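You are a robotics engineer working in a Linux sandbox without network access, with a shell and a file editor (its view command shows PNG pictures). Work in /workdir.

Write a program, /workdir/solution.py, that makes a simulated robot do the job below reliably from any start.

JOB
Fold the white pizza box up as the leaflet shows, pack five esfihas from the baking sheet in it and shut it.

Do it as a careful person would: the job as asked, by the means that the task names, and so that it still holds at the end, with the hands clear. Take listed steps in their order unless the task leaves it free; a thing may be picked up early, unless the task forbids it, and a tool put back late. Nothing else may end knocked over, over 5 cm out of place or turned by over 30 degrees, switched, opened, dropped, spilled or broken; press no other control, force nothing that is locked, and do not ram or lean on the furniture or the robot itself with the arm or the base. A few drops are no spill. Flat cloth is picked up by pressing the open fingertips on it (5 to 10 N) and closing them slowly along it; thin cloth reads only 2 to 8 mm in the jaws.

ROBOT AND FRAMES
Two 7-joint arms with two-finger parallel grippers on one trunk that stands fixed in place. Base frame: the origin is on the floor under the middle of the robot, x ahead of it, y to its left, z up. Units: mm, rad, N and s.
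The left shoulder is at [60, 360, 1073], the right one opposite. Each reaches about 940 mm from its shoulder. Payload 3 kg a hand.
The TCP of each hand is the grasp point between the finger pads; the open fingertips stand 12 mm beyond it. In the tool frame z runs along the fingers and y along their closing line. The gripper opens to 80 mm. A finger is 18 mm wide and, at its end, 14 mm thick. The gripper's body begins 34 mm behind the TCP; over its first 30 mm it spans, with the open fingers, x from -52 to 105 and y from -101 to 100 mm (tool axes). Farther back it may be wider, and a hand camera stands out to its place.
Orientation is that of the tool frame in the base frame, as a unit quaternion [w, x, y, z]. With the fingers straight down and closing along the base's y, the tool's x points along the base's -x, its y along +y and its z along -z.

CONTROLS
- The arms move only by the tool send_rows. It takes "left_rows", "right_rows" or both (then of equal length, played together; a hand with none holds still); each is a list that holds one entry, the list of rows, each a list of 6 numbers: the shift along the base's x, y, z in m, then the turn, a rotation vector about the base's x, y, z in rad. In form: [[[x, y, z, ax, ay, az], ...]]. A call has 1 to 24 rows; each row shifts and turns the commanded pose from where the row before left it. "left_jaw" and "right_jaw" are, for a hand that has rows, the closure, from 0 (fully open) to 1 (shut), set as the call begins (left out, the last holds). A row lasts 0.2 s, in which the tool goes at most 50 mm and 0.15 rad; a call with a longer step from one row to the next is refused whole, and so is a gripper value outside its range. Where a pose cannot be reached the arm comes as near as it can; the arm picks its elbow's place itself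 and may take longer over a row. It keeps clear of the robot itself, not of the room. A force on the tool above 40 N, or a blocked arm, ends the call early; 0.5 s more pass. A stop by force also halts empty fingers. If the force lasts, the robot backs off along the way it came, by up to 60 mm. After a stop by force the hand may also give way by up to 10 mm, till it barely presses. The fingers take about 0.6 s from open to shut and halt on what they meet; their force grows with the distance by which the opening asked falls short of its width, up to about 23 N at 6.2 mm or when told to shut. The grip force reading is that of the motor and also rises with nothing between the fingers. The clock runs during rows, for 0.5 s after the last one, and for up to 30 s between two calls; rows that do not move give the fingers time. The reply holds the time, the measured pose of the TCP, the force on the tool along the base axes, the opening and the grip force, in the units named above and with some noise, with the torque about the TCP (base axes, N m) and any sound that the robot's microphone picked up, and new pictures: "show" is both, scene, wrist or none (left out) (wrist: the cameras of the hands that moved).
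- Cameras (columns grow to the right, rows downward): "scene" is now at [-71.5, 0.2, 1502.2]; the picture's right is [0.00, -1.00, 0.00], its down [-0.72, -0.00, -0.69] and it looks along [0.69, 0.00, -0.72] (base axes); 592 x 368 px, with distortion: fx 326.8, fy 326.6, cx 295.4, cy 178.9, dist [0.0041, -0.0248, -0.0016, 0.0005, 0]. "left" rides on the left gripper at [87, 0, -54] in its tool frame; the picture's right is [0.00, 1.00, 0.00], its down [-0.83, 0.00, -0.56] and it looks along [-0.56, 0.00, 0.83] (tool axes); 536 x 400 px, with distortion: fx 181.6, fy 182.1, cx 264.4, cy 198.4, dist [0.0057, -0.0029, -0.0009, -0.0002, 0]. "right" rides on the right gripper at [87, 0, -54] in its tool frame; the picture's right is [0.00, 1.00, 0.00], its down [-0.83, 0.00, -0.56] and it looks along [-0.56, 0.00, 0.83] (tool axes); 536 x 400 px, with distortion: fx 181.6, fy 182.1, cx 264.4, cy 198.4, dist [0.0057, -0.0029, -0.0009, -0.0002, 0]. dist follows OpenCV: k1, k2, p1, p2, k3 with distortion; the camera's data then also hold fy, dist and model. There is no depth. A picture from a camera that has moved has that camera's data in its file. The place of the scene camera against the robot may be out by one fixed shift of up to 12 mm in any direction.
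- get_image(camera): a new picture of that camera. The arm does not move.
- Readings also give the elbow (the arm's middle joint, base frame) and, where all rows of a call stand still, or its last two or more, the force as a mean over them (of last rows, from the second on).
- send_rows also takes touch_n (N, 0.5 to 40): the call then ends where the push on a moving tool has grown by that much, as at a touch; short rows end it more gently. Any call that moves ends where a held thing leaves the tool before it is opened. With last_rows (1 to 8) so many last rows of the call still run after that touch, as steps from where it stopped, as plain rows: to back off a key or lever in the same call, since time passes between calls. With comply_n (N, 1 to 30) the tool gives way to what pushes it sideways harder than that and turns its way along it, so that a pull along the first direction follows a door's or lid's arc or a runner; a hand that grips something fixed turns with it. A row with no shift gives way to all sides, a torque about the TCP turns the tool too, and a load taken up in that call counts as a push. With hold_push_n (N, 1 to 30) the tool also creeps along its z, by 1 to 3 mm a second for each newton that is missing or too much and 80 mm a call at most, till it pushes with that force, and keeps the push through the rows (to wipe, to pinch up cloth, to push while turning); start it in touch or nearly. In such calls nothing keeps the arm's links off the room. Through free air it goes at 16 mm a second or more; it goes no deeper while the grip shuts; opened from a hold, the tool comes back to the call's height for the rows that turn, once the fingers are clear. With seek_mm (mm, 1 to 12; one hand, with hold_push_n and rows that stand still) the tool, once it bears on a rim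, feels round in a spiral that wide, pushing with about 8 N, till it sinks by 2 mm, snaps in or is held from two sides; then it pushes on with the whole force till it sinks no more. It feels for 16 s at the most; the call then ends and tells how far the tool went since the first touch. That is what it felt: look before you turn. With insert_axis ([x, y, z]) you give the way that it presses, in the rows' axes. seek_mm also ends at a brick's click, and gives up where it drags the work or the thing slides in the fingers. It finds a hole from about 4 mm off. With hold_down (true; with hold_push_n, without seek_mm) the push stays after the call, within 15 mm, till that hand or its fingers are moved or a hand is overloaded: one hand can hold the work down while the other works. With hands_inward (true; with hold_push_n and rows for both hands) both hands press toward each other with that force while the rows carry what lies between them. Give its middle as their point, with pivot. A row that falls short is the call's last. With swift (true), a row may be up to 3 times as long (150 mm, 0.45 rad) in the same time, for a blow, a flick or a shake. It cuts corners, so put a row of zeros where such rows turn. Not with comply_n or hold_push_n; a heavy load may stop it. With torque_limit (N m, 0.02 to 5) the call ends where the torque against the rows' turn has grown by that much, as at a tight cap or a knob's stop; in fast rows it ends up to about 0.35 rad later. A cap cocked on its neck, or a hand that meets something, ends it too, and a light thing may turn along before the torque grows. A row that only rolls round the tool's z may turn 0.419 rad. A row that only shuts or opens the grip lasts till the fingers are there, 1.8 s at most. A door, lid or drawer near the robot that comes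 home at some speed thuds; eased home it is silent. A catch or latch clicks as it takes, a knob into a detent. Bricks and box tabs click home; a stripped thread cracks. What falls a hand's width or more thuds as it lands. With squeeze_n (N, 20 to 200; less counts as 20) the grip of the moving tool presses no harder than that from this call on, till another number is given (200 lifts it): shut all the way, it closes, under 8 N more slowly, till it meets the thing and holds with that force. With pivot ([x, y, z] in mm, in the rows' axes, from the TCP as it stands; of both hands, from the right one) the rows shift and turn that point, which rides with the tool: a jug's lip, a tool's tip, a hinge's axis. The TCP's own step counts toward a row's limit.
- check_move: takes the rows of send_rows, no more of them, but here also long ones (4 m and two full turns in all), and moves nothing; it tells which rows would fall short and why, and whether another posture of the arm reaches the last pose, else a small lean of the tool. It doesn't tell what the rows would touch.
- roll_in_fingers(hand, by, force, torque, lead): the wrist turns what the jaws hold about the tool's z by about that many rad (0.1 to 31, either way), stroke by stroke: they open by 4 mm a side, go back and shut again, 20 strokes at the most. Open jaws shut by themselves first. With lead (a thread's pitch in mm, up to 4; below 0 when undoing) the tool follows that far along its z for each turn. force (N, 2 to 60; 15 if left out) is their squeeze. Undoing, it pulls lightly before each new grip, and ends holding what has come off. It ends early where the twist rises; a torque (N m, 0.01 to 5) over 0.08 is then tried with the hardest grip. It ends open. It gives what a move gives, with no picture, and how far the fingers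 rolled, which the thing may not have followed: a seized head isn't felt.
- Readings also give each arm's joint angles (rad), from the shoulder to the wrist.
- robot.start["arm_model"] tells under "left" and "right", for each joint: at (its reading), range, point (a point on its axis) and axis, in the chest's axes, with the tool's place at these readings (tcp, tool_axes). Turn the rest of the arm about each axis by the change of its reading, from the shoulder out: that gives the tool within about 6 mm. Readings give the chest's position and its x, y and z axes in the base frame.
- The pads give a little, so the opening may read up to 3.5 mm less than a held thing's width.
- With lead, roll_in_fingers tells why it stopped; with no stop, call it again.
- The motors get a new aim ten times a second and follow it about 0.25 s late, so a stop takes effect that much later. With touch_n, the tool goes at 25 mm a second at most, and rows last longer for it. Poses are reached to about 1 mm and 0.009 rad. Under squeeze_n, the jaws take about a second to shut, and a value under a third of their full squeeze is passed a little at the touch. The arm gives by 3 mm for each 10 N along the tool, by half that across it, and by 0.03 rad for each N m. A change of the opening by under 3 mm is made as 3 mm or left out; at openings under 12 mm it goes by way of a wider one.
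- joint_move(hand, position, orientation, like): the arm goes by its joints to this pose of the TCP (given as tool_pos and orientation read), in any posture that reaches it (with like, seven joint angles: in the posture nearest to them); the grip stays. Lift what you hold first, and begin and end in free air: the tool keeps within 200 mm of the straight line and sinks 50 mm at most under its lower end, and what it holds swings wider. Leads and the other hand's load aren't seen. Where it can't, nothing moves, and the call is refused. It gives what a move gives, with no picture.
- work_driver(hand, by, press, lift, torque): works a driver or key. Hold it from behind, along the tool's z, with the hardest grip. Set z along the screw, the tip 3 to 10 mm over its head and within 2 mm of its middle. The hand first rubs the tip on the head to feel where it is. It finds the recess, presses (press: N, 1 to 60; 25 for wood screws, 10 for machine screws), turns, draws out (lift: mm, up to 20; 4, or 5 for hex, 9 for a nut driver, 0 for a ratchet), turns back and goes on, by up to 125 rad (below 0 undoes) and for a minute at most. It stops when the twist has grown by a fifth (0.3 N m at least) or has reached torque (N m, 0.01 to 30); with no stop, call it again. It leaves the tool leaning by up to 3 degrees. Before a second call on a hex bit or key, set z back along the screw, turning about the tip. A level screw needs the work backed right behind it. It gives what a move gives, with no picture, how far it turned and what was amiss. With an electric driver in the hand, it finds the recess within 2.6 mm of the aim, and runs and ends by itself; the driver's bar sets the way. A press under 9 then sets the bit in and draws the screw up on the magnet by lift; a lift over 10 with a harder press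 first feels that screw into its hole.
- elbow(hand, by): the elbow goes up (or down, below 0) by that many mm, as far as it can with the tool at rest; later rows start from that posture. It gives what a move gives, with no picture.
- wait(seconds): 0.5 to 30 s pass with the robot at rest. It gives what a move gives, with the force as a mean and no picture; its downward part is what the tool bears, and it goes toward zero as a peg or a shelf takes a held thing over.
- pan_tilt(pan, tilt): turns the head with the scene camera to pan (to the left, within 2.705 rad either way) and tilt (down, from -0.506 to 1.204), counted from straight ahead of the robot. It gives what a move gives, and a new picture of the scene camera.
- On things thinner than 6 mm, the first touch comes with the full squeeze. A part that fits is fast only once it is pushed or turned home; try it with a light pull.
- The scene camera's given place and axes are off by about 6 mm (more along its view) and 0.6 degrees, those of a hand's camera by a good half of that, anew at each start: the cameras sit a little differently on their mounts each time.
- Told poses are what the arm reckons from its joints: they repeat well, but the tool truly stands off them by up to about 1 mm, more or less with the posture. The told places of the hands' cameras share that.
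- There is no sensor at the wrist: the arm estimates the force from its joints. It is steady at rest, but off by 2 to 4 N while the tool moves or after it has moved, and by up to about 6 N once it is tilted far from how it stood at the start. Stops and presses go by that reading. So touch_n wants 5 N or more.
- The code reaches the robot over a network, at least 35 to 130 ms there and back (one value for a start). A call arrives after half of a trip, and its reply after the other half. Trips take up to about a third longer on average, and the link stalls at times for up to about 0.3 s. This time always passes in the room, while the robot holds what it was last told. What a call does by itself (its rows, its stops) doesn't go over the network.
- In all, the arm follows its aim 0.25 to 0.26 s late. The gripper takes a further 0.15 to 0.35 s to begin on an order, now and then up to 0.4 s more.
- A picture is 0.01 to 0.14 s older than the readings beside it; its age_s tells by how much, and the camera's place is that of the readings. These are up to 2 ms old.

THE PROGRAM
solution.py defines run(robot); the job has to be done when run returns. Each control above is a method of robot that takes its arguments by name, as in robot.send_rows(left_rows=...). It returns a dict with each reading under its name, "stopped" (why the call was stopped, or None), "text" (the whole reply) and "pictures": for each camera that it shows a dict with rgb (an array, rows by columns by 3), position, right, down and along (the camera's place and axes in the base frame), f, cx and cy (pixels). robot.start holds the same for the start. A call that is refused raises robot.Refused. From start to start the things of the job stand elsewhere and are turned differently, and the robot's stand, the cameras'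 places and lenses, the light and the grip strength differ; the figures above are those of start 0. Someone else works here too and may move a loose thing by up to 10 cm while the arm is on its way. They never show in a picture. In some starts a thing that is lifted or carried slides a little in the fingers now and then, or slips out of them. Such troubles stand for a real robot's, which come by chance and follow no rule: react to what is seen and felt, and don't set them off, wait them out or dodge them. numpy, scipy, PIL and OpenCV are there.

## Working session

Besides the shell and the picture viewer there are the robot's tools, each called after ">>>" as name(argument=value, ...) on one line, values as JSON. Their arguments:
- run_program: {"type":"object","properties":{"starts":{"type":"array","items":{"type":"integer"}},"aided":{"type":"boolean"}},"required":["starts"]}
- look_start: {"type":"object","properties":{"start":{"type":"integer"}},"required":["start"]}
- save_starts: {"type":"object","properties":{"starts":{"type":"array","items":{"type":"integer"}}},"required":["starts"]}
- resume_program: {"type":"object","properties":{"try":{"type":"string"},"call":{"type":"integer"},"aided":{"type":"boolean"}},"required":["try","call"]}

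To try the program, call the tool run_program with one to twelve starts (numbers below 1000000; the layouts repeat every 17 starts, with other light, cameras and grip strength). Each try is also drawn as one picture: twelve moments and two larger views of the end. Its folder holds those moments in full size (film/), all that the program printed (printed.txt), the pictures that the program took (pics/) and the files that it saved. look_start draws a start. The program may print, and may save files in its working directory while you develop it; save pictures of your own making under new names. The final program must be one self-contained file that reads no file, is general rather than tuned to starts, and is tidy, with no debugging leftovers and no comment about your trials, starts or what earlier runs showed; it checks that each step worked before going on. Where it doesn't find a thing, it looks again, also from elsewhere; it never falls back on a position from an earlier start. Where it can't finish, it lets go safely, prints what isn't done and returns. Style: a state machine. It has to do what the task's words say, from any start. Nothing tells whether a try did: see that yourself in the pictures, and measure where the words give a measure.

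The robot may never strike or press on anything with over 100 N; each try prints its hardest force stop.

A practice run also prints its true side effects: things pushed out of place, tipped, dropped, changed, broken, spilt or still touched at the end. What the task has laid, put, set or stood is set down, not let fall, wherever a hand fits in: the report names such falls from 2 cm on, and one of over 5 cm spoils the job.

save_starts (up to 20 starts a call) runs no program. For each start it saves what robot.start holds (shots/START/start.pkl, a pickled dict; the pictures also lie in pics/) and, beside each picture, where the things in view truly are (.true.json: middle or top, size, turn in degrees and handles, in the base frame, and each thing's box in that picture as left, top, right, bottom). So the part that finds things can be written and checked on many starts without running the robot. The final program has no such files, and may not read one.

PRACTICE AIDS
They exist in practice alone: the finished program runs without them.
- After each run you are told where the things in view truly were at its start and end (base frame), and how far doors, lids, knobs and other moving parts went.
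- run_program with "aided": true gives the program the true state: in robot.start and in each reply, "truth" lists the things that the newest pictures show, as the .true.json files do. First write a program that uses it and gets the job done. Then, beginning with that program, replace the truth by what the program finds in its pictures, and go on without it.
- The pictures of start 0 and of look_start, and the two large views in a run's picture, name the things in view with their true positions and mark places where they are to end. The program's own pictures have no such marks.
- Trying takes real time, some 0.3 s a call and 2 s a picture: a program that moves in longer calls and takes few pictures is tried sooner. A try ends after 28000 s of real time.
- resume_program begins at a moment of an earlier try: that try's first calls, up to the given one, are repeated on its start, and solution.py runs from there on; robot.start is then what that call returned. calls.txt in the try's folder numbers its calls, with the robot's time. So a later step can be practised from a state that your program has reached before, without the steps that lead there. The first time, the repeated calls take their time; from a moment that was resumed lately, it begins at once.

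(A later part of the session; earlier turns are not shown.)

```bash
cd /workdir; ls; wc -l src/*; cat build.sh; cat src/a_geom.py src/b_model.py
```

```text
__pycache__
build.sh
dry.py
e.py
ed.py
ik.py
lib.py
lib2.py
mk.sh
mont.py
ov.py
pics
runs
shots
solution.py
src
src_ctx6
start0
steps.py
steps2.py
steps2_064.py
t1.py
t2.py
t3.py
t4.py
t5.py
tmp
tv.py
vis.py
xp.sh
   91 src/a_geom.py
  147 src/b_model.py
  362 src/c_vision.py
  165 src/d_arms.py
  874 src/e_job.py
  101 src/z_dev.py
 1740 total
#!/bin/bash
# ./build.sh final | ./build.sh dev [STOP|-] [state.pkl]
cd /workdir; cat src/[a-e]_*.py > solution.py
if [ "$1" = dev ]; then cat src/z_dev.py >> solution.py
python3 - "$2" "$3" >> solution.py <<'P'
import sys
print('STOP=%r'%sys.argv[1]); print('RESUME=%r'%(open(sys.argv[2],'rb').read() if sys.argv[2] else None))
P
fi; python3 -c "import ast;ast.parse(open('/workdir/solution.py').read())" && wc -l solution.py
"""Fold the pizza box as the leaflet shows, pack the esfihas in it and shut it.

Lengths are in mm, angles in degrees, forces in N. The box's frame lies under the middle of its
base, with y towards the lid and x towards the side that is far from the robot.
"""
from collections import Counter, namedtuple
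from contextlib import suppress

import cv2
import numpy as np
from scipy.spatial.transform import Rotation

# ---------------------------------------------------------------------------------------------
# Geometry

X, Y, Z = np.eye(3)
LEFT, RIGHT = 'left', 'right'


def vec(*values):
    return np.array(values, float)


def sind(angle):
    return np.sin(np.radians(angle))


def cosd(angle):
    return np.cos(np.radians(angle))


def wrapped(angle):
    return (angle + 180) % 360 - 180


def turn(axis, angle):
    cross = np.array([[0, -axis[2], axis[1]], [axis[2], 0, -axis[0]], [-axis[1], axis[0], 0]])
    return np.eye(3) + sind(angle) * cross + (1 - cosd(angle)) * cross @ cross


def rotation_vector(matrix):
    return Rotation.from_matrix(matrix).as_rotvec()


def unit(vectors):
    return vectors / (np.linalg.norm(vectors, axis=-1, keepdims=True) + 1e-9)


def hand_down(camera, lean_x=0, lean_y=0):
    """A hand that points down, its camera on that heading, its top leaning to +x and +y."""
    return turn(X, -lean_y) @ turn(Y, lean_x) @ turn(Z, camera - 180) @ np.diag([-1.0, 1, -1])


class Frame:
    """A place and a set of axes in the robot's base frame."""

    def __init__(self, origin, axes):
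        self.origin, self.axes = np.array(origin, float), axes

    @classmethod
    def level(cls, x, y, z, yaw):
        return cls((x, y, z), turn(Z, yaw))

    @property
    def yaw(self):
        return np.degrees(np.arctan2(self.axes[1, 0], self.axes[0, 0]))

    def world(self, points):
        return self.origin + np.asarray(points, float) @ self.axes.T

    def local(self, points):
        return (np.asarray(points, float) - self.origin) @ self.axes

    def sub(self, point, axes=np.eye(3)):
        return Frame(self.world(point), self.axes @ axes)

    def turned(self, pivot, axis, angle):
        return self.sub(pivot, turn(axis, angle)).sub(-vec(*pivot))

    def towards(self, other, share):
        swing = Rotation.from_rotvec(share * rotation_vector(other.axes @ self.axes.T))
        return Frame(self.origin + share * (other.origin - self.origin),
                     swing.as_matrix() @ self.axes)

    def tip(self, point, axes, spot=(0, 0, 12)):
        """The hand's pose that brings `spot` of the tool (the fingertips) to a local point."""
        return Frame(self.world(point) - self.axes @ axes @ vec(*spot), self.axes @ axes)

    def shifted(self, shift):
        return Frame(self.origin + shift, self.axes)


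# ---------------------------------------------------------------------------------------------
# The box: panels of card that turn about creases

CARD = 2.7
HALF_X, HALF_Y, WALL = 96.4, 101.6, 41.3
LID_HALF, LID_LENGTH, FLAP_WIDTH = 91.8, 192.1, 32


def mirrored(outline):
    return [(-x, y) for x, y in reversed(outline)]


def symmetric(half):
    return half + mirrored(half)


def both_sides(name, parent, crease, away, outline):
    """The far panel as given and its mirror image on the near side."""
    return {
        name.format('far'): (parent.format('far'), crease, away, outline),
        name.format('near'): (parent.format('near'), (-crease[0], crease[1]),
                              (-away[0], away[1]), mirrored(outline)),
    }


# name: (parent, a point on the crease, direction away from the crease, outline when flat)
PANELS = {
    'base': (None, None, None, symmetric([(96.4, -101.6), (96.4, 101.6)])),
    **both_sides('{} side', 'base', (96.4, 0), (1, 0),
                 [(96.4, -98.3), (137.5, -98.3), (137.5, 98.3), (96.4, 98.3)]),
    **both_sides('{} front ear', '{} side', (0, -98.3), (0, -1),
                 [(99.7, -98.3), (99.7, -150.5), (125, -150.5), (135.4, -131), (135.4, -98.3)]),
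    **both_sides('{} back ear', '{} side', (0, 98.3), (0, 1),
                 [(99.7, 98.3), (135.4, 98.3), (135.4, 128), (125, 147), (99.7, 147)]),
    'front wall': ('base', (0, -101.6), (0, -1), symmetric([(96.4, -142.8), (96.4, -101.6)])),
    'wall top': ('front wall', (0, -142.8), (0, -1), symmetric([(92, -149.4), (92, -142.8)])),
    'inner wall': ('wall top', (0, -149.4), (0, -1), symmetric(
        [(35, -188), (35, -191), (71, -191), (71, -188), (92, -188), (92, -149.4)])),
    'back wall': ('base', (0, 101.6), (0, 1), symmetric([(95.5, 101.6), (95.5, 142.9)])),
    'lid': ('back wall', (0, 142.9), (0, 1), symmetric([(91.8, 142.9), (91.8, 335)])),
    **both_sides('{} wing', 'lid', (91.8, 0), (1, 0),
                 [(91.8, 148), (104, 154), (114.5, 164), (124.5, 184), (124.5, 316), (91.8, 328.5)]),
    'flap': ('lid', (0, 335), (0, 1), symmetric([(87, 335), (75, 367)])),
}
CREASES = list(PANELS)[1:]


def edge_points(outline, spacing):
    """Points along a counter-clockwise outline, and its direction at each of them."""
    points, tangents = [], []
    corners = np.array([(x, y, 0.0) for x, y in outline])
    for start, end in zip(corners, np.roll(corners, -1, axis=0)):
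        count = int(np.linalg.norm(end - start) / spacing + 0.3)
        points += [start + (end - start) * (i + 0.5) / count for i in range(count)]
        tangents += [unit(end - start)] * count
    return np.array(points), np.array(tangents)


# Edge points in the flat blank's frame. The picture is lighter on the left of each tangent, unless
# that is unsure; where the cut through the card faces the camera, it shows a brown line.
Edges = namedtuple('Edges', 'panel points tangents unsure brown trust')


class BoxModel:
    """Tells which edges of the box a camera sees. A state gives its pose and crease angles."""

    def __init__(self):
        self.chart = np.zeros((1200, 600), np.uint8)
        points, tangents, panels = [], [], []
        for number, (_, _, _, outline) in enumerate(PANELS.values()):
            corners = np.rint((np.array(outline) + (150, 210)) * 2).astype(np.int32)
            cv2.fillPoly(self.chart, [corners], number + 1)
            along, tangent = edge_points(outline, 7)
            points.append(along + Z * CARD / 2)
            tangents.append(tangent)
            panels += [number] * len(along)
        self.all = Edges(np.array(panels), np.vstack(points), np.vstack(tangents), None, None, None)
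        self.outward = np.cross(self.all.tangents, Z)
        self.neighbour = self.panel_at(self.all.points + 1.2 * self.outward)

    def panel_at(self, flat_points):
        cells = np.rint(np.clip((flat_points[..., :2] + (150, 210)) * 2, 0, (599, 1199)))
        return self.chart[cells[..., 1].astype(int), cells[..., 0].astype(int)].astype(int) - 1

    @staticmethod
    def frames(state):
        """For each panel, the frame that takes its points from the flat blank to the room."""
        base = Frame.level(state['x'], state['y'], state['z'], state['yaw'])
        frames = {'base': base.sub((0, 0, 0), turn(X, state['pitch']) @ turn(Y, state['roll']))}
        for name in CREASES:
            parent, crease, away, _ = PANELS[name]
            frames[name] = frames[parent].turned((*crease, CARD / 2), (away[1], -away[0], 0),
                                                 state[name])
        return frames

    @staticmethod
    def placed(frames, edges):
        """The edge points and their tangents in the room."""
        origins = np.array([frame.origin for frame in frames.values()])[edges.panel]
        axes = np.array([frame.axes for frame in frames.values()])[edges.panel]
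        return (origins + np.einsum('nij,nj->ni', axes, edges.points),
                np.einsum('nij,nj->ni', axes, edges.tangents))

    def first_hit(self, frames, eye, rays):
        """How far along each ray the nearest panel lies, and its number (-1 for none)."""
        nearest, panel = np.full(len(rays), np.inf), np.full(len(rays), -1)
        for number, frame in enumerate(frames.values()):
            start, way = frame.local(eye), rays @ frame.axes
            reach = (CARD / 2 - start[2]) / (way[:, 2] + 1e-9)
            hit = self.panel_at(start + reach[:, None] * way) == number
            hit &= (reach > 0) & (reach < nearest)
            nearest[hit], panel[hit] = reach[hit], number
        return nearest, panel

    def seen(self, frames, view):
        """The edges that show. Card that faces up is lighter than the table and than steep card."""
        eye, own = view.camera().origin, self.all.panel
        points, tangents = self.placed(frames, self.all)
        normals = np.array([frame.axes[:, 2] for frame in frames.values()])
        faces = np.sign([frame.local(eye)[2] - CARD / 2 for frame in frames.values()])
        lit = np.append(faces * normals[:, 2] > 0.6, False)
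        rays, distance = unit(points - eye), np.linalg.norm(points - eye, axis=1)
        aside = np.maximum(2.8 / distance, 1.5 / view.focal[0]) * faces[own]
        aside = aside[:, None] * unit(np.cross(rays, tangents))
        _, within = self.first_hit(frames, eye, unit(rays - aside))
        behind, beside = self.first_hit(frames, eye, unit(rays + aside))

        cut = self.neighbour < 0
        shown = cut | (beside < 0) | (lit[own] & ~lit[beside])
        shown &= (behind > distance - 3) | (beside == self.neighbour)
        shown &= within == own
        cut_facing = cut * -np.sum(np.cross(tangents, normals[own]) * rays, axis=1)
        brown = (cut_facing > 0.4) & ~lit[own]
        shown[brown] = self.first_hit(frames, eye, rays[brown])[0] > distance[brown] - 1
        shown &= view.shows(points)
        bend = np.arccos(np.clip(np.sum(normals[own] * normals[self.neighbour], axis=1), -0.5, 1))
        inset = (~cut & (beside == self.neighbour) & (faces[own] > 0)) * np.tan(bend / 2)
        rim = np.where((cut_facing > 0) & ~lit[own], -faces[own], faces[own]) * ~brown
        flat = self.all.points + (rim[:, None] * Z - inset[:, None] * self.outward) * CARD / 2
        lighter = np.where(lit[beside] & ~lit[own], -faces[own], faces[own])
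        return Edges(own[shown], flat[shown], (self.all.tangents * lighter[:, None])[shown],
                     (~lit[own] & ~lit[beside] & ~brown)[shown], brown[shown],
                     np.where(lit[own] | brown, 1, 0.5)[shown])


BOX = BoxModel()
```

```bash
cd /workdir; cat src/d_arms.py src/z_dev.py
```

```text
# ---------------------------------------------------------------------------------------------
# The arms

FINGER, FULL_GAP = 13.3, 80
SHOULDER = {LEFT: vec(60, 360, 1073), RIGHT: vec(60, -360, 1073)}
SIGN = {RIGHT: -1, LEFT: 1}
MID_HEADING = {LEFT: 126, RIGHT: 248}


class Setback(Exception):
    """A step did not go as planned."""


class Shortfall(Setback):
    """An arm could not get to its aim."""


class Arms:
    """Moves the hands through poses of their TCPs, and takes pictures."""

    def __init__(self, robot):
        self.robot, self.readings, self.mounts = robot, dict(robot.start), Counter()
        self.aim = {hand: self.pose(hand) for hand in SHOULDER}
        self.clicks = 0

    def pose(self, hand):
        w, x, y, z = self.readings[hand + '_orientation']
        return Frame(self.readings[hand + '_tool_pos'], Rotation.from_quat([x, y, z, w]).as_matrix())

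    def fingertips(self, hand):
        return self.pose(hand).world((0, 0, 12))

    def force(self, hand):
        return vec(*self.readings[hand + '_ft_force'])

    def gap(self, hand):
        return self.readings[hand + '_finger_gap']

    def squeeze(self, hand):
        return self.readings[hand + '_gripper_force']

    def sync(self, *hands):
        """Takes the measured pose for the commanded one; true only of a hand in free air."""
        for hand in hands:
            self.aim[hand] = self.pose(hand)

    def send(self, rows, gaps, options):
        """One call of send_rows. Tells whether it ran to its end."""
        arguments = {hand + '_rows': [rows[hand]] for hand in rows}
        arguments.update({hand + '_jaw': 1 - gap / FULL_GAP
                          for hand, gap in gaps.items() if gap is not None})
        try:
            reply = self.robot.send_rows(**arguments, **options)
        except self.robot.Refused as refusal:
            raise Setback(f'a move was refused: {refusal}')
        self.readings.update(reply)
        self.clicks += sum(line.count('click') for line in reply['text'].split('\n')
                           if line.startswith('heard'))
        if reply['stopped']:
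            self.sync(*rows)
            if 'blocked' in reply['stopped']:
                raise Shortfall(reply['stopped'])
            if 'touch_n' not in options:
                raise Setback(reply['stopped'])
        return not reply['stopped']

    def move(self, ways, gaps=None, step=45, twist=8, **options):
        """Leads each hand through its poses, by at most `step` mm and `twist` degrees a row."""
        rows = {hand: [] for hand in ways}
        for poses in zip(*ways.values()):
            legs = {hand: (pose.origin - self.aim[hand].origin,
                           rotation_vector(pose.axes @ self.aim[hand].axes.T))
                    for hand, pose in zip(ways, poses)}
            count = max(1, *[int(np.ceil(max(np.linalg.norm(shift) / step,
                                             np.degrees(np.linalg.norm(swing)) / twist)))
                             for shift, swing in legs.values()])
            for hand, (shift, swing) in legs.items():
                rows[hand] += [(np.r_[shift / 1000, swing] / count).tolist()] * count
            self.aim.update(zip(ways, poses))
        for first in range(0, len(next(iter(rows.values()))), 24):
            if not self.send({hand: rows[hand][first:first + 24] for hand in rows}, gaps or {}, options):
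                return False
        for hand in ways:
            pose, aim = self.pose(hand), self.aim[hand]
            if (np.linalg.norm(pose.origin - aim.origin) > 15
                    or np.linalg.norm(rotation_vector(pose.axes @ aim.axes.T)) > 0.12):
                self.sync(*ways)
                raise Shortfall(f'the {hand} hand fell short of its aim')
        return True

    def go(self, hand, *poses, gap=None, **options):
        return self.move({hand: poses}, {hand: gap}, **options)

    def shift(self, hand, shift, **options):
        return self.go(hand, self.aim[hand].shifted(shift), **options)

    def withdraw(self, hand, distance):
        self.shift(hand, -distance * self.aim[hand].axes[:, 2])
        self.sync(hand)

    def stay(self, hand, rows, gap=None, **options):
        self.send({hand: [[0] * 6] * rows}, {hand: gap}, options)

    def shut(self, hand):
        self.stay(hand, 5, gap=0)

    def open(self, hand, gap):
        self.stay(hand, 4, gap=gap)
        self.sync(hand)

    def way_to(self, hand, pose, height):
        """Poses that lead there at that height or more, the wrist turning the way that it can."""
        start, end = (frame.shifted(Z * max(height - frame.origin[2], 0))
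                      for frame in (self.aim[hand], pose))
        headings = []
        for frame in (start, end):
            matrix = frame.axes @ hand_down(MID_HEADING[hand]).T
            headings.append(np.degrees(np.arctan2(matrix[1, 0] - matrix[0, 1],
                                                  matrix[0, 0] + matrix[1, 1])))
        middle = start.towards(end, 0.5)
        if abs(headings[1] - headings[0]) > 120:
            middle.axes = hand_down(MID_HEADING[hand] + np.mean(headings))
        return [start, middle, end, pose]

    def unwind(self, hand, pose, height):
        """Brings an arm whose wrist has flipped over back to its plain posture, above that pose."""
        start, _, end, _ = self.way_to(hand, pose, height)
        self.go(hand, start)
        x, y, z, w = Rotation.from_matrix(end.axes).as_quat()
        reach = end.origin - SHOULDER[hand]
        plain = [-SIGN[hand] * np.arctan2(reach[1], reach[0]), 0.5, 0, 1.7, 0, 0.8, -0.8]
        with suppress(self.robot.Refused):
            self.readings.update(self.robot.joint_move(
                hand=hand, position=end.origin.tolist(), orientation=[w, x, y, z], like=plain))
        self.sync(hand)

    def travel(self, goals, height, gaps=None):
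        """Takes hands to their goals through free air."""
        self.sync(*goals)
        for hand, pose in goals.items():
            if abs(self.readings[hand + '_joint angles'][4]) > 1.7:
                self.unwind(hand, pose, height + 50)
        self.move({hand: self.way_to(hand, pose, height) for hand, pose in goals.items()}, gaps)
        self.sync(*goals)

    def blockers(self, camera):
        """Balls (middle, radius) that fill the parts of the robot which may hide things."""
        rods = []
        for hand in SHOULDER:
            at, half = self.pose(hand).world, self.gap(hand) / 2
            rods += [(at((0, side * (half + 7), 3)), at((0, side * (half + 14), -34)), 15)
                     for side in (1, -1)]
            rods.append((at((0, -80, -66)), at((0, 80, -66)), 46))
            if hand != camera:
                wrist, elbow = at((0, 0, -215)), vec(*self.readings[hand + '_elbow'])
                rods += [(at((0, 0, -100)), wrist, 60), (at((40, 0, -70)), at((90, 0, -60)), 28),
                         (wrist, elbow, 85), (elbow, SHOULDER[hand], 85)]
        return [(ball, radius) for start, end, radius in rods
                for ball in np.linspace(start, end, int(1.5 * np.linalg.norm(end - start) / radius) + 2)]

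    def views(self, *cameras):
        return [View(camera, self.robot.get_image(camera=camera)['pictures'][camera], self.mounts,
                     self.blockers(camera)) for camera in cameras]


# ======== development harness ========
import pickle,time,traceback
np.set_printoptions(precision=1,suppress=True,linewidth=200)
TN={'left side':'near side','right side':'far side','left front ear':'near front ear','right front ear':'far front ear','left back ear':'near back ear','right back ear':'far back ear','left lid wing':'near wing','right lid wing':'far wing','lid flap':'flap'}
SH={'near side':'NS','far side':'FS','near front ear':'NFE','far front ear':'FFE','near back ear':'NBE','far back ear':'FBE','front wall':'FW','wall top':'WT','inner wall':'IW','back wall':'BW','lid':'LID','near wing':'NW','far wing':'FWg','flap':'FL'}
class Spy:
    def __init__(s,robot):
        s.robot=robot; s.Refused=robot.Refused; s.n=0; s.T={}; s.fresh=set(); s.last={}; s.f=open('log.txt','w'); s.E=[]; s.job=None
        s.start=dict(robot.start); s.truth(s.start)
        if RESUME: s.start.update(s.wait(seconds=0.5))
    def log(s,*a): print(*a,file=s.f); s.f.flush()
    def truth(s,r):
        if not r.get('truth'): return
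        s.E=[t for t in r['truth'] if t['name']=='esfiha'] or s.E
        for t in r['truth']:
            k=t['name'].replace('white pizza box','').strip() or 'box'; k=TN.get(k,k); s.T[k]=t; s.fresh.add(k)
    def changes(s):
        o=[]
        for k,t in s.T.items():
            if 'now' in t and abs(t['now']-s.last.get(k,0))>1.5: o.append('%s=%.0f'%(SH.get(k,k),t['now'])); s.last[k]=t['now']
        for k in ('box','baking sheet'):
            if k in s.T:
                t=s.T[k]; v=vec(*t['centre'],t['yaw'],t['tilt'])
                if np.abs(v-s.last.get(k,0)).max()>1.5: o.append(k+' %d %d %d y%d t%d'%tuple(v)); s.last[k]=v
        return ' '.join(o)
    def __getattr__(s,name):
        def call(**k):
            r=getattr(s.robot,name)(**k); s.n+=name!='get_image' or 1; s.truth(r)
            if name=='joint_move': s.log(' ',s.n,'UNWIND',k['hand'],vec(*r[k['hand']+'_joint angles']),r['stopped'] or '')
            if name=='send_rows':
                import sys
                fr=sys._getframe(); st=[]
                while fr:
                    if fr.f_locals.get('self') is s.job and fr.f_code.co_name not in('run','wrap'): st.append('%s:%d'%(fr.f_code.co_name,fr.f_lineno))
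                    fr=fr.f_back
                b=s.job.frame; o=[]
                for h in (LEFT,RIGHT):
                    if h+'_rows' in k:
                        q=r[h+'_orientation']; p=Frame(r[h+'_tool_pos'],Rotation.from_quat([*q[1:],q[0]]).as_matrix())
                        o.append('%s%s F%s g%.1f/%.0f%s'%(h[0].upper(),np.rint(b.local(p.world((0,0,12)))).astype(int),np.rint(vec(*r[h+'_ft_force'])@b.axes).astype(int),r[h+'_finger_gap'],r[h+'_gripper_force'],' J5=%.1f,%.1f'%tuple(r[h+'_joint angles'][4:6]) if abs(r[h+'_joint angles'][4])>1.7 else ''))
                s.log(' ',s.n,st[0] if st else '',*o,'|',s.changes(),*[l for l in r['text'].split('\n') if l.startswith('heard')],(r['stopped'] or '')[:110],r['text'].split('time_s')[0].strip()[:200] if 'short' in r['text'] else '')
            return r
        return call
    def dump(s,tag,views,prior,extra=None):
        pickle.dump(dict(tag=tag,views=[(v.name,{**v.picture,'rgb':cv2.imencode('.png',v.rgb)[1]},v.blockers) for v in views],mounts=dict(views[0].mounts),prior=prior,box=dict(s.job.box),T=dict(s.T),fresh=set(s.fresh),E=s.E,extra=extra),open('look_%03d.pkl'%s.n,'wb'))
def run(robot):
    spy=Spy(robot); job=spy.job=Job(spy); first='survey'
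    if RESUME:
        d=pickle.loads(RESUME); first=d.pop('state'); job.arms.mounts.update(d.pop('mounts')); job.arms.aim={h:Frame(*f) for h,f in d.pop('aim').items()}
        job.__dict__.update({k:Frame(*v[1:]) if isinstance(v,tuple) and v[:1]==('F',) else v for k,v in d.items()})
    look=job.look
    def wrap(*a,**k):
        prior=dict(job.box); spy.fresh=set(); t0=time.process_time()
        res=0
        try: res=look(*a,**k)
        except Setback:
            spy.log('LOOKFAIL'); res=None
            if not CRUTCH: raise
        finally:
            t=spy.T.get('box'); b=job.box; o=''
            if t: o='err %s'%vec(b['x']-t['centre'][0],b['y']-t['centre'][1],b['z']+1.3-t['centre'][2],wrapped(b['yaw']-t['yaw']))+('' if 'box' in spy.fresh else '(stale)')
            spy.log('LOOK',spy.n,o,'agr %.2f n%d %.0fs'%(agreement(b,job.views),len(job.views),time.process_time()-t0),*['%s %.0f/%.0f%s'%(SH[n],b[n],spy.T[n]['now'],'' if n in spy.fresh else '?') for n in CREASES if n in spy.T and (n in a or abs(b[n]-spy.T[n]['now'])>6)],spy.changes())
            spy.dump(a,job.views,prior,{**k,'locked':list(job.locked),'holder':job.holder})
        if CRUTCH and 'box' in spy.fresh:
            if res is None or np.hypot(b['x']-t['centre'][0],b['y']-t['centre'][1])>6 or abs(wrapped(b['yaw']-t['yaw']))>3:
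                spy.log('CRUTCH pose'); b.update(x=t['centre'][0],y=t['centre'][1],yaw=t['yaw']); res=np.hypot(b['x']-prior['x'],b['y']-prior['y'])
        for n in a:
            if CRUTCH and n in spy.fresh and abs(b[n]-spy.T[n]['now'])>10: spy.log('CRUTCH',n); b[n]=spy.T[n]['now']
        return res or 0
    job.look=wrap
    pick=job.pick_esfiha
    def wrap2(m,o):
        r=pick(m,o); t=min(spy.E,key=lambda t:np.linalg.norm(t['centre']-r[0])); spy.log('PICK',r[0],r[1],'rough err',(m-t['centre'])[:2],'err',r[0]-t['centre']+9*Z,'squeeze',job.arms.squeeze(RIGHT)); return r
    job.pick_esfiha=wrap2
    lib=job.look_in_box
    def wrap3():
        r=lib(); spy.log('INBOX',*[job.frame.local(p)[:2] for p in r],'true',*[np.rint(job.frame.local(t['centre'])) for t in spy.E if abs(job.frame.local(t['centre'])[1])<110]); return r
    job.look_in_box=wrap3
    def stated(name,fn):
        def wrap():
            spy.log('STATE',name,'at call',spy.n,'t=%.0f'%job.arms.readings['time_s'],'table %.1f'%job.table,'edge',None if job.edge is None else vec(job.edge.origin[0],job.edge.yaw),'sheet',None if job.sheet is None else vec(*job.sheet.origin[:2],job.sheet.yaw),'clock',time.strftime('%M:%S'))
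            d={k:('F',v.origin,v.axes) if isinstance(v,Frame) else v for k,v in job.__dict__.items() if k not in('arms','views','first_look') and not callable(v)}
            pickle.dump({**d,'state':name,'mounts':dict(job.arms.mounts),'aim':{h:(f.origin,f.axes) for h,f in job.arms.aim.items()}},open('state_%03d.pkl'%spy.n,'wb'))
            if name==STOP: raise KeyboardInterrupt
            try:
                nxt=fn()
                if name=='calibrate': spy.dump('cal',job.views,dict(job.box)); spy.log('MOUNTS',*[vec(*[job.arms.mounts[c,i] for i in range(6)]) for c in('scene',LEFT,RIGHT)])
                return nxt
            except Setback as e:
                spy.log('SETBACK',name,e,'JL',vec(*job.arms.readings['left_joint angles']),'JR',vec(*job.arms.readings['right_joint angles']))
                if sum(job.setbacks.values())>=MAXSET: print('SETBACK',name,spy.n,str(e)[:100]); raise KeyboardInterrupt
                raise
        return wrap
    for name in STATES: setattr(job,name,stated(name,getattr(job,name)))
    try: job.run(first)
    except (Setback,KeyboardInterrupt): pass
    except Exception: print(traceback.format_exc()[-700:])
    spy.log('END',spy.n,spy.changes())
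CRUTCH=True; MAXSET=3
STATES='regroup survey overhang calibrate near_side far_side far_ears near_ears front_wall roll_over lock_tabs back_wall wings flap iron_wings pack shut_lid'.split()
```

```bash
cd /workdir; sed -n 1,450p src/e_job.py
```

```text
# ---------------------------------------------------------------------------------------------
# Poses of the hands on the box

SIDE = {RIGHT: 'near', LEFT: 'far'}
AXIS = CARD / 2


def side_grip(box, hand, angle, depth):
    """A hand on its side wall, which stands at that angle; the fingertips `depth` from the crease."""
    sign = SIGN[hand]
    return box.tip((sign * (HALF_X + depth * cosd(angle)), 0, AXIS + depth * sind(angle)),
                   hand_down(90 * sign, sign * (90 - angle)))


def side_finger(box, hand, inward, up):
    """Shut fingers outside their side wall, their inner edge so far in and up from the crease."""
    sign = SIGN[hand]
    return box.tip((sign * (HALF_X + 9 - inward), -35, AXIS + up), hand_down(90 - 90 * sign))


def front_grip(box, height=15):
    """The right hand astride the double front wall."""
    return box.tip((-57, -98.3, height), hand_down(180))


def pitched(box, angle):
    return box.turned((0, -103, 0), X, angle)


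def behind(radius, angle):
    """A point at that distance and elevation from the back wall's crease."""
    return vec(0, HALF_Y + radius * cosd(angle), AXIS + radius * sind(angle))


def backhand(box, point):
    """The open left hand, leaning back, with the back of its front finger at the point."""
    return box.tip(point, hand_down(180, lean_y=48), (0, -FULL_GAP / 2 - FINGER, 12))


def flap_grip(box, lid_angle, angle, back=0):
    """The left hand on the flap, with the lid at one elevation and the flap at another."""
    point = behind(WALL + LID_LENGTH, lid_angle) + (14 + back) * vec(0, cosd(angle), sind(angle))
    return box.tip(point, hand_down(180, lean_y=90 - angle))


def wing_grip(lid, sign, angle, back=0):
    """The left hand on a wing that stands at that angle; `lid` is the frame of the flat blank's lid."""
    out = vec(sign * cosd(angle), 0, sind(angle))
    z_axis, x_axis = -cosd(20) * out - sind(20) * Y, cosd(20) * Y - sind(20) * out
    return lid.tip(vec(sign * LID_HALF, 253, AXIS) + 14 * out - back * z_axis,
                   np.c_[x_axis, np.cross(z_axis, x_axis), z_axis])


def shoehorn(box, y, z, lean):
    """The right hand before the box, the foremost corner of its fingertips at y, the lowest at z."""
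    return box.tip((0, y - 6 * cosd(lean) - 3 + 3 * sind(lean), z + 6 * sind(lean) + 3 - 3 * cosd(lean)),
                   hand_down(270, lean_y=-lean))


def astride_lid(box, lean):
    """The open left hand with one finger behind the back wall and the other on the lid."""
    return box.tip((0, 104, 28), hand_down(180, lean_y=lean), (0, FULL_GAP / 2, 12))


# ---------------------------------------------------------------------------------------------
# The job

ESFIHAS = 5
USUAL_TABLE = 740
BLANK = edge_points([(-138, -151), (-91, -191), (91, -191), (138, -151), (138, 367), (-138, 367)], 10)[0]
TRAY = edge_points([(-115, -135), (115, -135), (115, 110), (-115, 110)], 10)[0]
WALLS = edge_points(rectangle(HALF_X, HALF_Y), 10)[0]
MOUNT_DOUBTS = {(camera, i): size * (6 if i < 3 else 0.6) for i in range(6)
                for camera, size in (('scene', 1), (LEFT, 0.55), (RIGHT, 0.55))}
LOCKED = {'front wall': 89, 'wall top': 81, 'inner wall': 99, 'near side': 88, 'far side': 88,
          'near front ear': 90, 'far front ear': 90}
TRIES = 4
# For each state: what is still to do there, and the creases that it may have left half bent.
STEPS = {
    'survey': ('finding the things', ()),
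    'overhang': ('the sides', ()),
    'calibrate': ('the sides', ()),
    'near_side': ('the sides', ('near side',)),
    'far_side': ('the far side', ('near side', 'far side')),
    'far_ears': ('the ears', ('far side', 'near side', 'far front ear', 'far back ear')),
    'near_ears': ('the near ears', ('far side', 'near side', 'near front ear', 'near back ear')),
    'front_wall': ('the front wall', ('far side', 'front wall')),
    'roll_over': ('the wall top', ('far side', 'front wall', 'wall top', 'inner wall')),
    'lock_tabs': ('the tabs', ('far side', 'front wall', 'wall top', 'inner wall')),
    'back_wall': ('the back wall', ('back wall', 'lid')),
    'wings': ('the wings', ('back wall', 'lid', 'far wing', 'near wing')),
    'flap': ('the flap', ('back wall', 'lid', 'flap')),
    'iron_wings': ('the wings', ('back wall', 'lid', 'far wing', 'near wing')),
    'pack': ('the packing', ()),
    'shut_lid': ('the shutting', ('back wall', 'lid', 'flap')),
}
SPOTS = [(44, 46), (-44, 46), (0, 2), (44, -42), (-44, -42)]


class Job:
    """A state machine: each state does one step, checks it, and returns the next state."""

    def __init__(self, robot):
        self.arms = Arms(robot)
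        self.box = {'x': 650, 'y': 200, 'z': USUAL_TABLE, 'yaw': 0, 'pitch': 0, 'roll': 0,
                    **dict.fromkeys(CREASES, 0)}
        self.table = USUAL_TABLE
        self.edge = self.sheet = self.first_look = None
        self.calibrated, self.locked, self.packed = False, {}, 0
        self.holder, self.pressing, self.rest = None, False, None
        self.setbacks, self.failed = Counter(), None
        self.grip_width = 2 * ESFIHA_RADIUS - 1.5

    def run(self, state='survey'):
        while state != 'done':
            try:
                state = getattr(self, state)()
            except Setback as setback:
                self.failed = self.failed if state == 'regroup' else state
                print(f'{state}: {setback}')
                self.setbacks[self.failed] += 1
                self.back_off()
                if self.setbacks[self.failed] >= TRIES:
                    print(f'Not done: {STEPS[self.failed][0]}, and all that comes after.')
                    return
                state = 'survey' if self.failed == 'survey' else 'regroup'

    # ----- Seeing

    @property
    def frame(self):
        return Frame.level(self.box['x'], self.box['y'], self.table, self.box['yaw'])

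    def expect(self, frame=None, angles=None):
        """Notes where the box and its panels ought to be by now."""
        if frame is not None:
            self.box.update(x=frame.origin[0], y=frame.origin[1], z=frame.origin[2], yaw=frame.yaw,
                            pitch=0, roll=0)
        self.box.update(angles or {})

    def look(self, *creases, doubts=PLACE, reach=130):
        """Finds the box anew, and measures those creases. Tells how far off it was expected."""
        views = self.arms.views(*[hand for hand in SHOULDER if hand != self.holder])
        doubts = {**{name: 6 for name in CREASES if self.box[name] > 3 and name not in self.locked},
                  **doubts}

        def best(*fits):
            return max(fits, key=lambda fit: merit(fit, views))

        box = search_box(self.box, views, 16, 5, doubts)
        if agreement(box, views) < 0.45:
            views += self.arms.views('scene')
        if agreement(box, views) < 0.45 or not self.holder:
            box = best(box, search_box(self.box, views, reach, reach / 4, doubts))
        for name in creases:
            box = scan_crease(box, views, name, np.arange(0, 125, 4))
        if creases:
            box = fit_box(box, views, {**dict.fromkeys(creases, 6), **doubts}, reach=2.5)
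        self.views = views
        if agreement(box, views) < 0.33:
            raise Setback('the box is not seen where it should be')
        before, self.box = self.frame, box
        return np.linalg.norm(self.frame.world(TRAY) - before.world(TRAY), axis=1).max()

    def require(self, name, low, high=125):
        if not low <= self.box[name] <= high:
            raise Setback(f'the {name} stands at {self.box[name]:.0f} degrees')

    def hover(self, hand, point, heading, lean_x=0, lean_y=0):
        """Takes a free hand to, or near, a place over the box from which its camera can look on."""
        with suppress(Shortfall):
            self.arms.travel({hand: self.frame.tip(point, hand_down(heading, lean_x, lean_y))},
                             self.table + point[2], {hand: FULL_GAP})

    def find_esfihas(self, views, box):
        x = self.edge.origin[0]
        return find_esfihas(views, box, self.table + SHEET_FLOOR,
                            np.arange(x - 12, x + 480, 3.0), np.arange(-480, 480, 3.0))

    def map_table(self, views, box):
        """Finds the table's edge and the baking sheet. Tells whether the esfihas were seen."""
        self.edge = find_table_edge(views, box, self.table)
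        esfihas = self.find_esfihas(views, box)
        if len(esfihas) >= 3:
            self.sheet = find_sheet(views, self.table, np.median(esfihas, axis=0))
        return len(esfihas) >= ESFIHAS

    def free_place(self, x, yaw, outline, lowest, start=None):
        """The place at that x, from y = lowest on, to which the box can go without meeting the sheet."""
        def room(frame):
            return beyond(frame.world(outline), self.sheet, SHEET_HALF).min()

        for y in np.arange(lowest, lowest + 200, 5):
            goal = Frame.level(x, y, self.table, yaw + self.edge.yaw)
            way = [start.towards(goal, share) for share in np.linspace(0.1, 1, 10)] if start else []
            if room(goal) >= 18 and all(room(frame) >= min(18, room(start) - 1) for frame in way):
                break
        return goal

    def from_edge(self, distance):
        return self.edge.world((distance, 220 - self.edge.origin[1], 0))[0]

    # ----- Holding

    def take_side(self, hand, y, height):
        """Grips a side wall that has been folded up, and draws it upright."""
        box, sign, upright = self.frame, SIGN[hand], hand_down(90 * SIGN[hand])
        self.arms.travel({hand: box.tip((112 * sign, y, 90), upright)}, self.table + 100, {hand: 52})
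        self.arms.go(hand, box.tip((112 * sign, y, height + 6.5), upright))
        self.arms.go(hand, box.tip((HALF_X * sign, y, height), upright))
        self.close_on(hand, 1.5, 7)

    def close_on(self, hand, thinnest, thickest):
        self.arms.shut(hand)
        self.check_grip(hand, thinnest, thickest)

    def check_grip(self, hand, thinnest=1.5, thickest=7):
        if not thinnest <= self.arms.gap(hand) <= thickest:
            raise Setback(f'the {hand} hand does not hold the card')

    def press(self, hand):
        """The hand presses the box on the table by the wall that it grips, and goes on doing so."""
        self.arms.shift(hand, -3 * Z, step=4)
        self.arms.stay(hand, 6, hold_push_n=20, hold_down=True)
        self.holder, self.pressing = hand, True

    def ease(self):
        """Ends the holding hand's press."""
        if self.pressing:
            self.arms.shift(self.holder, 12 * Z)
            self.arms.sync(self.holder)
            self.pressing = False

    def let_go(self, hand, gap=40):
        if hand == self.holder:
            self.holder, pressing, self.pressing = None, self.pressing, False
            if pressing:
                self.arms.shift(hand, 8 * Z)
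        self.arms.open(hand, gap)
        self.arms.withdraw(hand, 65)

    def back_off(self):
        """Sets down what is held, lets go of it, and draws both hands back."""
        arms = self.arms
        for hand in sorted(SHOULDER, key=lambda hand: hand == self.holder):
            with suppress(Setback):
                if hand == self.holder and self.rest:
                    arms.go(hand, self.rest, step=20, twist=5)
            with suppress(Setback):
                if hand == self.holder or arms.gap(hand) > 1.5:
                    self.let_go(hand, max(40, arms.gap(hand)))
                else:
                    arms.withdraw(hand, 65)
        self.holder, self.pressing, self.rest = None, False, None

    def hold_near(self):
        if self.holder != RIGHT:
            self.take_side(RIGHT, 0, 18)
            self.holder = RIGHT

    def hold_far(self):
        if self.holder != LEFT:
            other = self.holder
            self.take_side(LEFT, 55, 5.5)
            self.press(LEFT)
            if other:
                self.let_go(other)
            self.expect(angles={'far side': 88})

    def hold_front(self):
        if self.holder != RIGHT:
            self.arms.travel({RIGHT: front_grip(self.frame, 75)}, self.table + 90, {RIGHT: 40})
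            self.arms.go(RIGHT, front_grip(self.frame), step=20)
            self.close_on(RIGHT, 6, 12)
            if self.holder:
                self.let_go(self.holder)
            self.holder = RIGHT

    def slide_to(self, goal):
        """Slides the tray there by its front wall, and holds it down."""
        self.hold_front()
        self.ease()
        way = [self.frame.towards(goal, share).shifted(2 * Z) for share in (0, 0.33, 0.66, 1)]
        self.arms.go(RIGHT, *[front_grip(frame) for frame in way], front_grip(goal), step=20)
        self.check_grip(RIGHT, 6, 12)
        self.press(RIGHT)
        self.expect(goal)

    # ----- States

    def regroup(self):
        """After a setback: finds the box and measures its creases, then takes the step up again."""
        shift = 70 * turn(Z, 130 * self.setbacks[self.failed]) @ X
        x, y = np.clip(self.frame.origin[:2], (500, 120), (620, 330)) + shift[:2] * (0.4, 1)
        with suppress(Shortfall):
            self.arms.travel({LEFT: Frame((x, y + 210, self.table + 310), hand_down(180, 10, 12)),
                              RIGHT: Frame((x, y - 220, self.table + 230), hand_down(200, 0, -12))},
                             self.table + 200, dict.fromkeys(SHOULDER, FULL_GAP))
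        self.box.update(z=self.table, pitch=0, roll=0)
        self.look(*STEPS[self.failed][1], reach=200)
        if self.failed in ('near_side', 'far_side'):
            return 'far_side' if self.box['near side'] > 35 else 'overhang'
        return 'roll_over' if self.failed == 'lock_tabs' else self.failed

    def survey(self):
        """Finds the blank, the table's edge and the esfihas."""
        for dx, dy in ((0, 0), (-60, 120), (60, -100)):
            self.arms.travel({hand: Frame((550 + dx, y + dy, self.table + 320), hand_down(180, 12))
                              for hand, y in ((LEFT, 300), (RIGHT, -120))}, self.table + 250,
                             dict.fromkeys(SHOULDER, FULL_GAP))
            views = self.arms.views('scene', LEFT, RIGHT)
            box = search_box(self.box, views[:1], 270, 90, PLACE)
            box = fit_box(box, views, {**PLACE, **MOUNT_DOUBTS}, reach=8)
            if agreement(box, views) > 0.45:
                self.box = box
                if self.map_table(views, box):
                    self.first_look = views, dict(box)
                    return 'overhang'
            self.arms.mounts.clear()
        raise Setback('the blank and the esfihas were not all found')

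    def overhang(self):
        """Drags the blank till its near side juts out over the table's edge."""
        box = self.frame
        goal = self.free_place(self.from_edge(90), 0, BLANK, 220, box)
        off = goal.local(box.origin)
        if (self.calibrated and -14 < off[0] < 7 and -12 < off[1] < 30
                and abs(wrapped(box.yaw - goal.yaw)) < 8):
            return 'near_side'
        spots = {RIGHT: (-45, -75, 0), LEFT: (-35, 230, 0)}
        if np.linalg.norm((box.world(spots[RIGHT]) - SHOULDER[RIGHT])[:2]) > 830:
            spots, goal = {LEFT: (-35, 70, 0)}, Frame(box.towards(goal, 0.6).origin, box.axes)

        def fingertip(hand, frame, z):
            place = Frame(frame.world(spots[hand]), np.eye(3))
            return place.tip(z * Z, hand_down(180, lean_y=20 * SIGN[hand]), (0, FINGER * SIGN[hand], 12))

        self.arms.travel({hand: fingertip(hand, box, 110) for hand in spots}, self.table + 130,
                         dict.fromkeys(spots, 0))
        if self.look() > 25:
            return 'overhang'
        arms, box, first = self.arms, self.frame, next(iter(spots))
        lengths = {hand: np.linalg.norm(goal.world(spot) - box.world(spot))
                   for hand, spot in spots.items()}
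        longest = max(lengths.values())
        arms.move({hand: [fingertip(hand, box, 22)] for hand in spots})
        arms.sync(*spots)
        wanted = {hand: arms.force(hand)[2] + 7 + 7 * lengths[hand] / longest for hand in spots}

        def felt():
            return arms.pose(first).world((0, FINGER * SIGN[first], 12))[2]

        if arms.go(first, fingertip(first, box, -15), step=4, touch_n=6):
            raise Setback('the table was not felt')
        depths = dict.fromkeys(spots, felt() - self.table - 3)
        for _ in range(5):
            arms.move({hand: [fingertip(hand, box, depths[hand])] for hand in spots}, step=6)
            missing = {hand: wanted[hand] - arms.force(hand)[2] for hand in spots}
            if max(map(abs, missing.values())) < 2:
                break
            depths = {hand: depths[hand] - np.clip(missing[hand] / 3, -3, 3) for hand in spots}
        height = felt() - CARD + 0.5
        way = [box.towards(goal, share) for share in np.linspace(0, 1 + min(0.5, 11 / longest), 5)]
        arms.move({hand: [fingertip(hand, frame, depths[hand]) for frame in way[1:]]
                   for hand in spots}, step=7)
        arms.move({hand: [fingertip(hand, way[-1], z) for z in (20, 110)] for hand in spots})
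        self.table = height
        self.expect(Frame.level(*goal.origin[:2], height, goal.yaw))
        return 'calibrate'

    def calibrate(self):
        """Looks at the flat blank from several sides, to learn how the cameras sit on their mounts."""
        views = []
        for swing in (0, 180, 90)[2 * self.calibrated:]:
            box = Frame(self.frame.origin, np.eye(3))
            x = 50 * cosd(swing)
            self.arms.travel({LEFT: box.tip((x, 190, 210), hand_down(180 - swing, 0, 10)),
                              RIGHT: box.tip((x, -110, 190), hand_down(180 + swing, 0, -10))},
                             self.table + 150, dict.fromkeys(SHOULDER, FULL_GAP))
            self.look()
            views += self.views[:2]
        if not self.calibrated:
            views += self.arms.views('scene')
            self.box = fit_box(self.box, views, {**PLACE, **MOUNT_DOUBTS}, reach=6)
            self.views = views
            if agreement(self.box, views) < 0.55:
                raise Setback('the pictures of the blank do not agree')
            self.map_table(*self.first_look)
            self.calibrated = True
        return 'overhang'

    def near_side(self):
        """Step 2, first half: grips the side that juts out and folds it up."""
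        arms = self.arms
        arms.go(RIGHT, side_grip(self.frame, RIGHT, 60, 112), side_grip(self.frame, RIGHT, 35, 67), gap=72)
        arms.sync(RIGHT)
        if self.look() > 8:
            arms.go(RIGHT, side_grip(self.frame, RIGHT, 70, 170))
            return 'overhang'
        arms.go(RIGHT, side_grip(self.frame, RIGHT, 35, 12), step=25)
        self.close_on(RIGHT, 1.5, 7)
        self.holder = RIGHT
        back = self.frame.sub((25, 0, 0))
        for angles in ((50, 80, 108), (80, 55)):
            arms.go(RIGHT, *[side_grip(back.shifted(3 * Z), RIGHT, angle, 17) for angle in angles],
                    step=20, twist=7)
        self.check_grip(RIGHT)
        self.expect(back, {'near side': 55})
        return 'far_side'

    def far_side(self):
        """Step 2, second half: lifts the blank by its near side so that the far one can be gripped."""
        arms = self.arms
        self.hold_near()
        work = self.free_place(max(538, self.from_edge(110)), 45, BLANK, 220)
        if self.box['far side'] > 35:
            return 'far_ears'
        lifted, air = self.frame.shifted(80 * Z), work.shifted(80 * Z)
        self.rest = side_grip(work.shifted(2 * Z), RIGHT, 52, 17)
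        arms.travel({LEFT: side_grip(air.sub((50, 0, 0)), LEFT, 75, 130)}, self.table + 220, {LEFT: FULL_GAP})
        arms.go(RIGHT, side_grip(self.frame.shifted(3 * Z), RIGHT, 55, 17),
                side_grip(self.frame.shifted(25 * Z), RIGHT, 44, 17),
                *[side_grip(lifted.towards(air, share), RIGHT, angle, 17)
                  for share, angle in ((0, 38), (0.25, 34), (0.5, 30), (0.75, 30), (1, 30))], step=25)
        self.check_grip(RIGHT)
        self.expect(air, {'near side': 30})
        self.look(doubts={**PLACE, 'z': 10, 'pitch': 4, 'roll': 5, 'back wall': 3})
        held = BOX.frames(self.box)['base']
        arms.go(LEFT, side_grip(held.sub((50, 0, 0)), LEFT, 42, 12))
        arms.go(LEFT, side_grip(held, LEFT, 42, 12), step=25)
        self.close_on(LEFT, 1.5, 7)
        below = self.frame
        for stages in (((60, 50, 32), (30, 65, 35), (3, 80, 38), (3, 100, 38), (3, 120, 38)),
                       ((3, 90, 42), (1, 62, 54))):
            arms.move({LEFT: [side_grip(below.shifted(z * Z), LEFT, far, 15) for z, far, _ in stages],
                       RIGHT: [side_grip(work.shifted(z * Z), RIGHT, near, 17)
                               for z, _, near in stages]}, step=20, twist=7)
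        self.rest = None
        self.let_go(LEFT)
        self.expect(below, {'near side': 54, 'far side': 56, 'back wall': 0})
        self.hover(LEFT, (40, 0, 170), 0)
        self.look('far side')
        self.require('far side', 35)
        return 'far_ears'

    def fold_ear(self, hand, end):
        """Sweeps the back (end = 1) or front (-1) ear of the hand's side in with shut fingers."""
        sign, angle = SIGN[hand], self.box[SIDE[hand] + ' side']
        ear = f'{SIDE[hand]} {"back" if end > 0 else "front"} ear'
```

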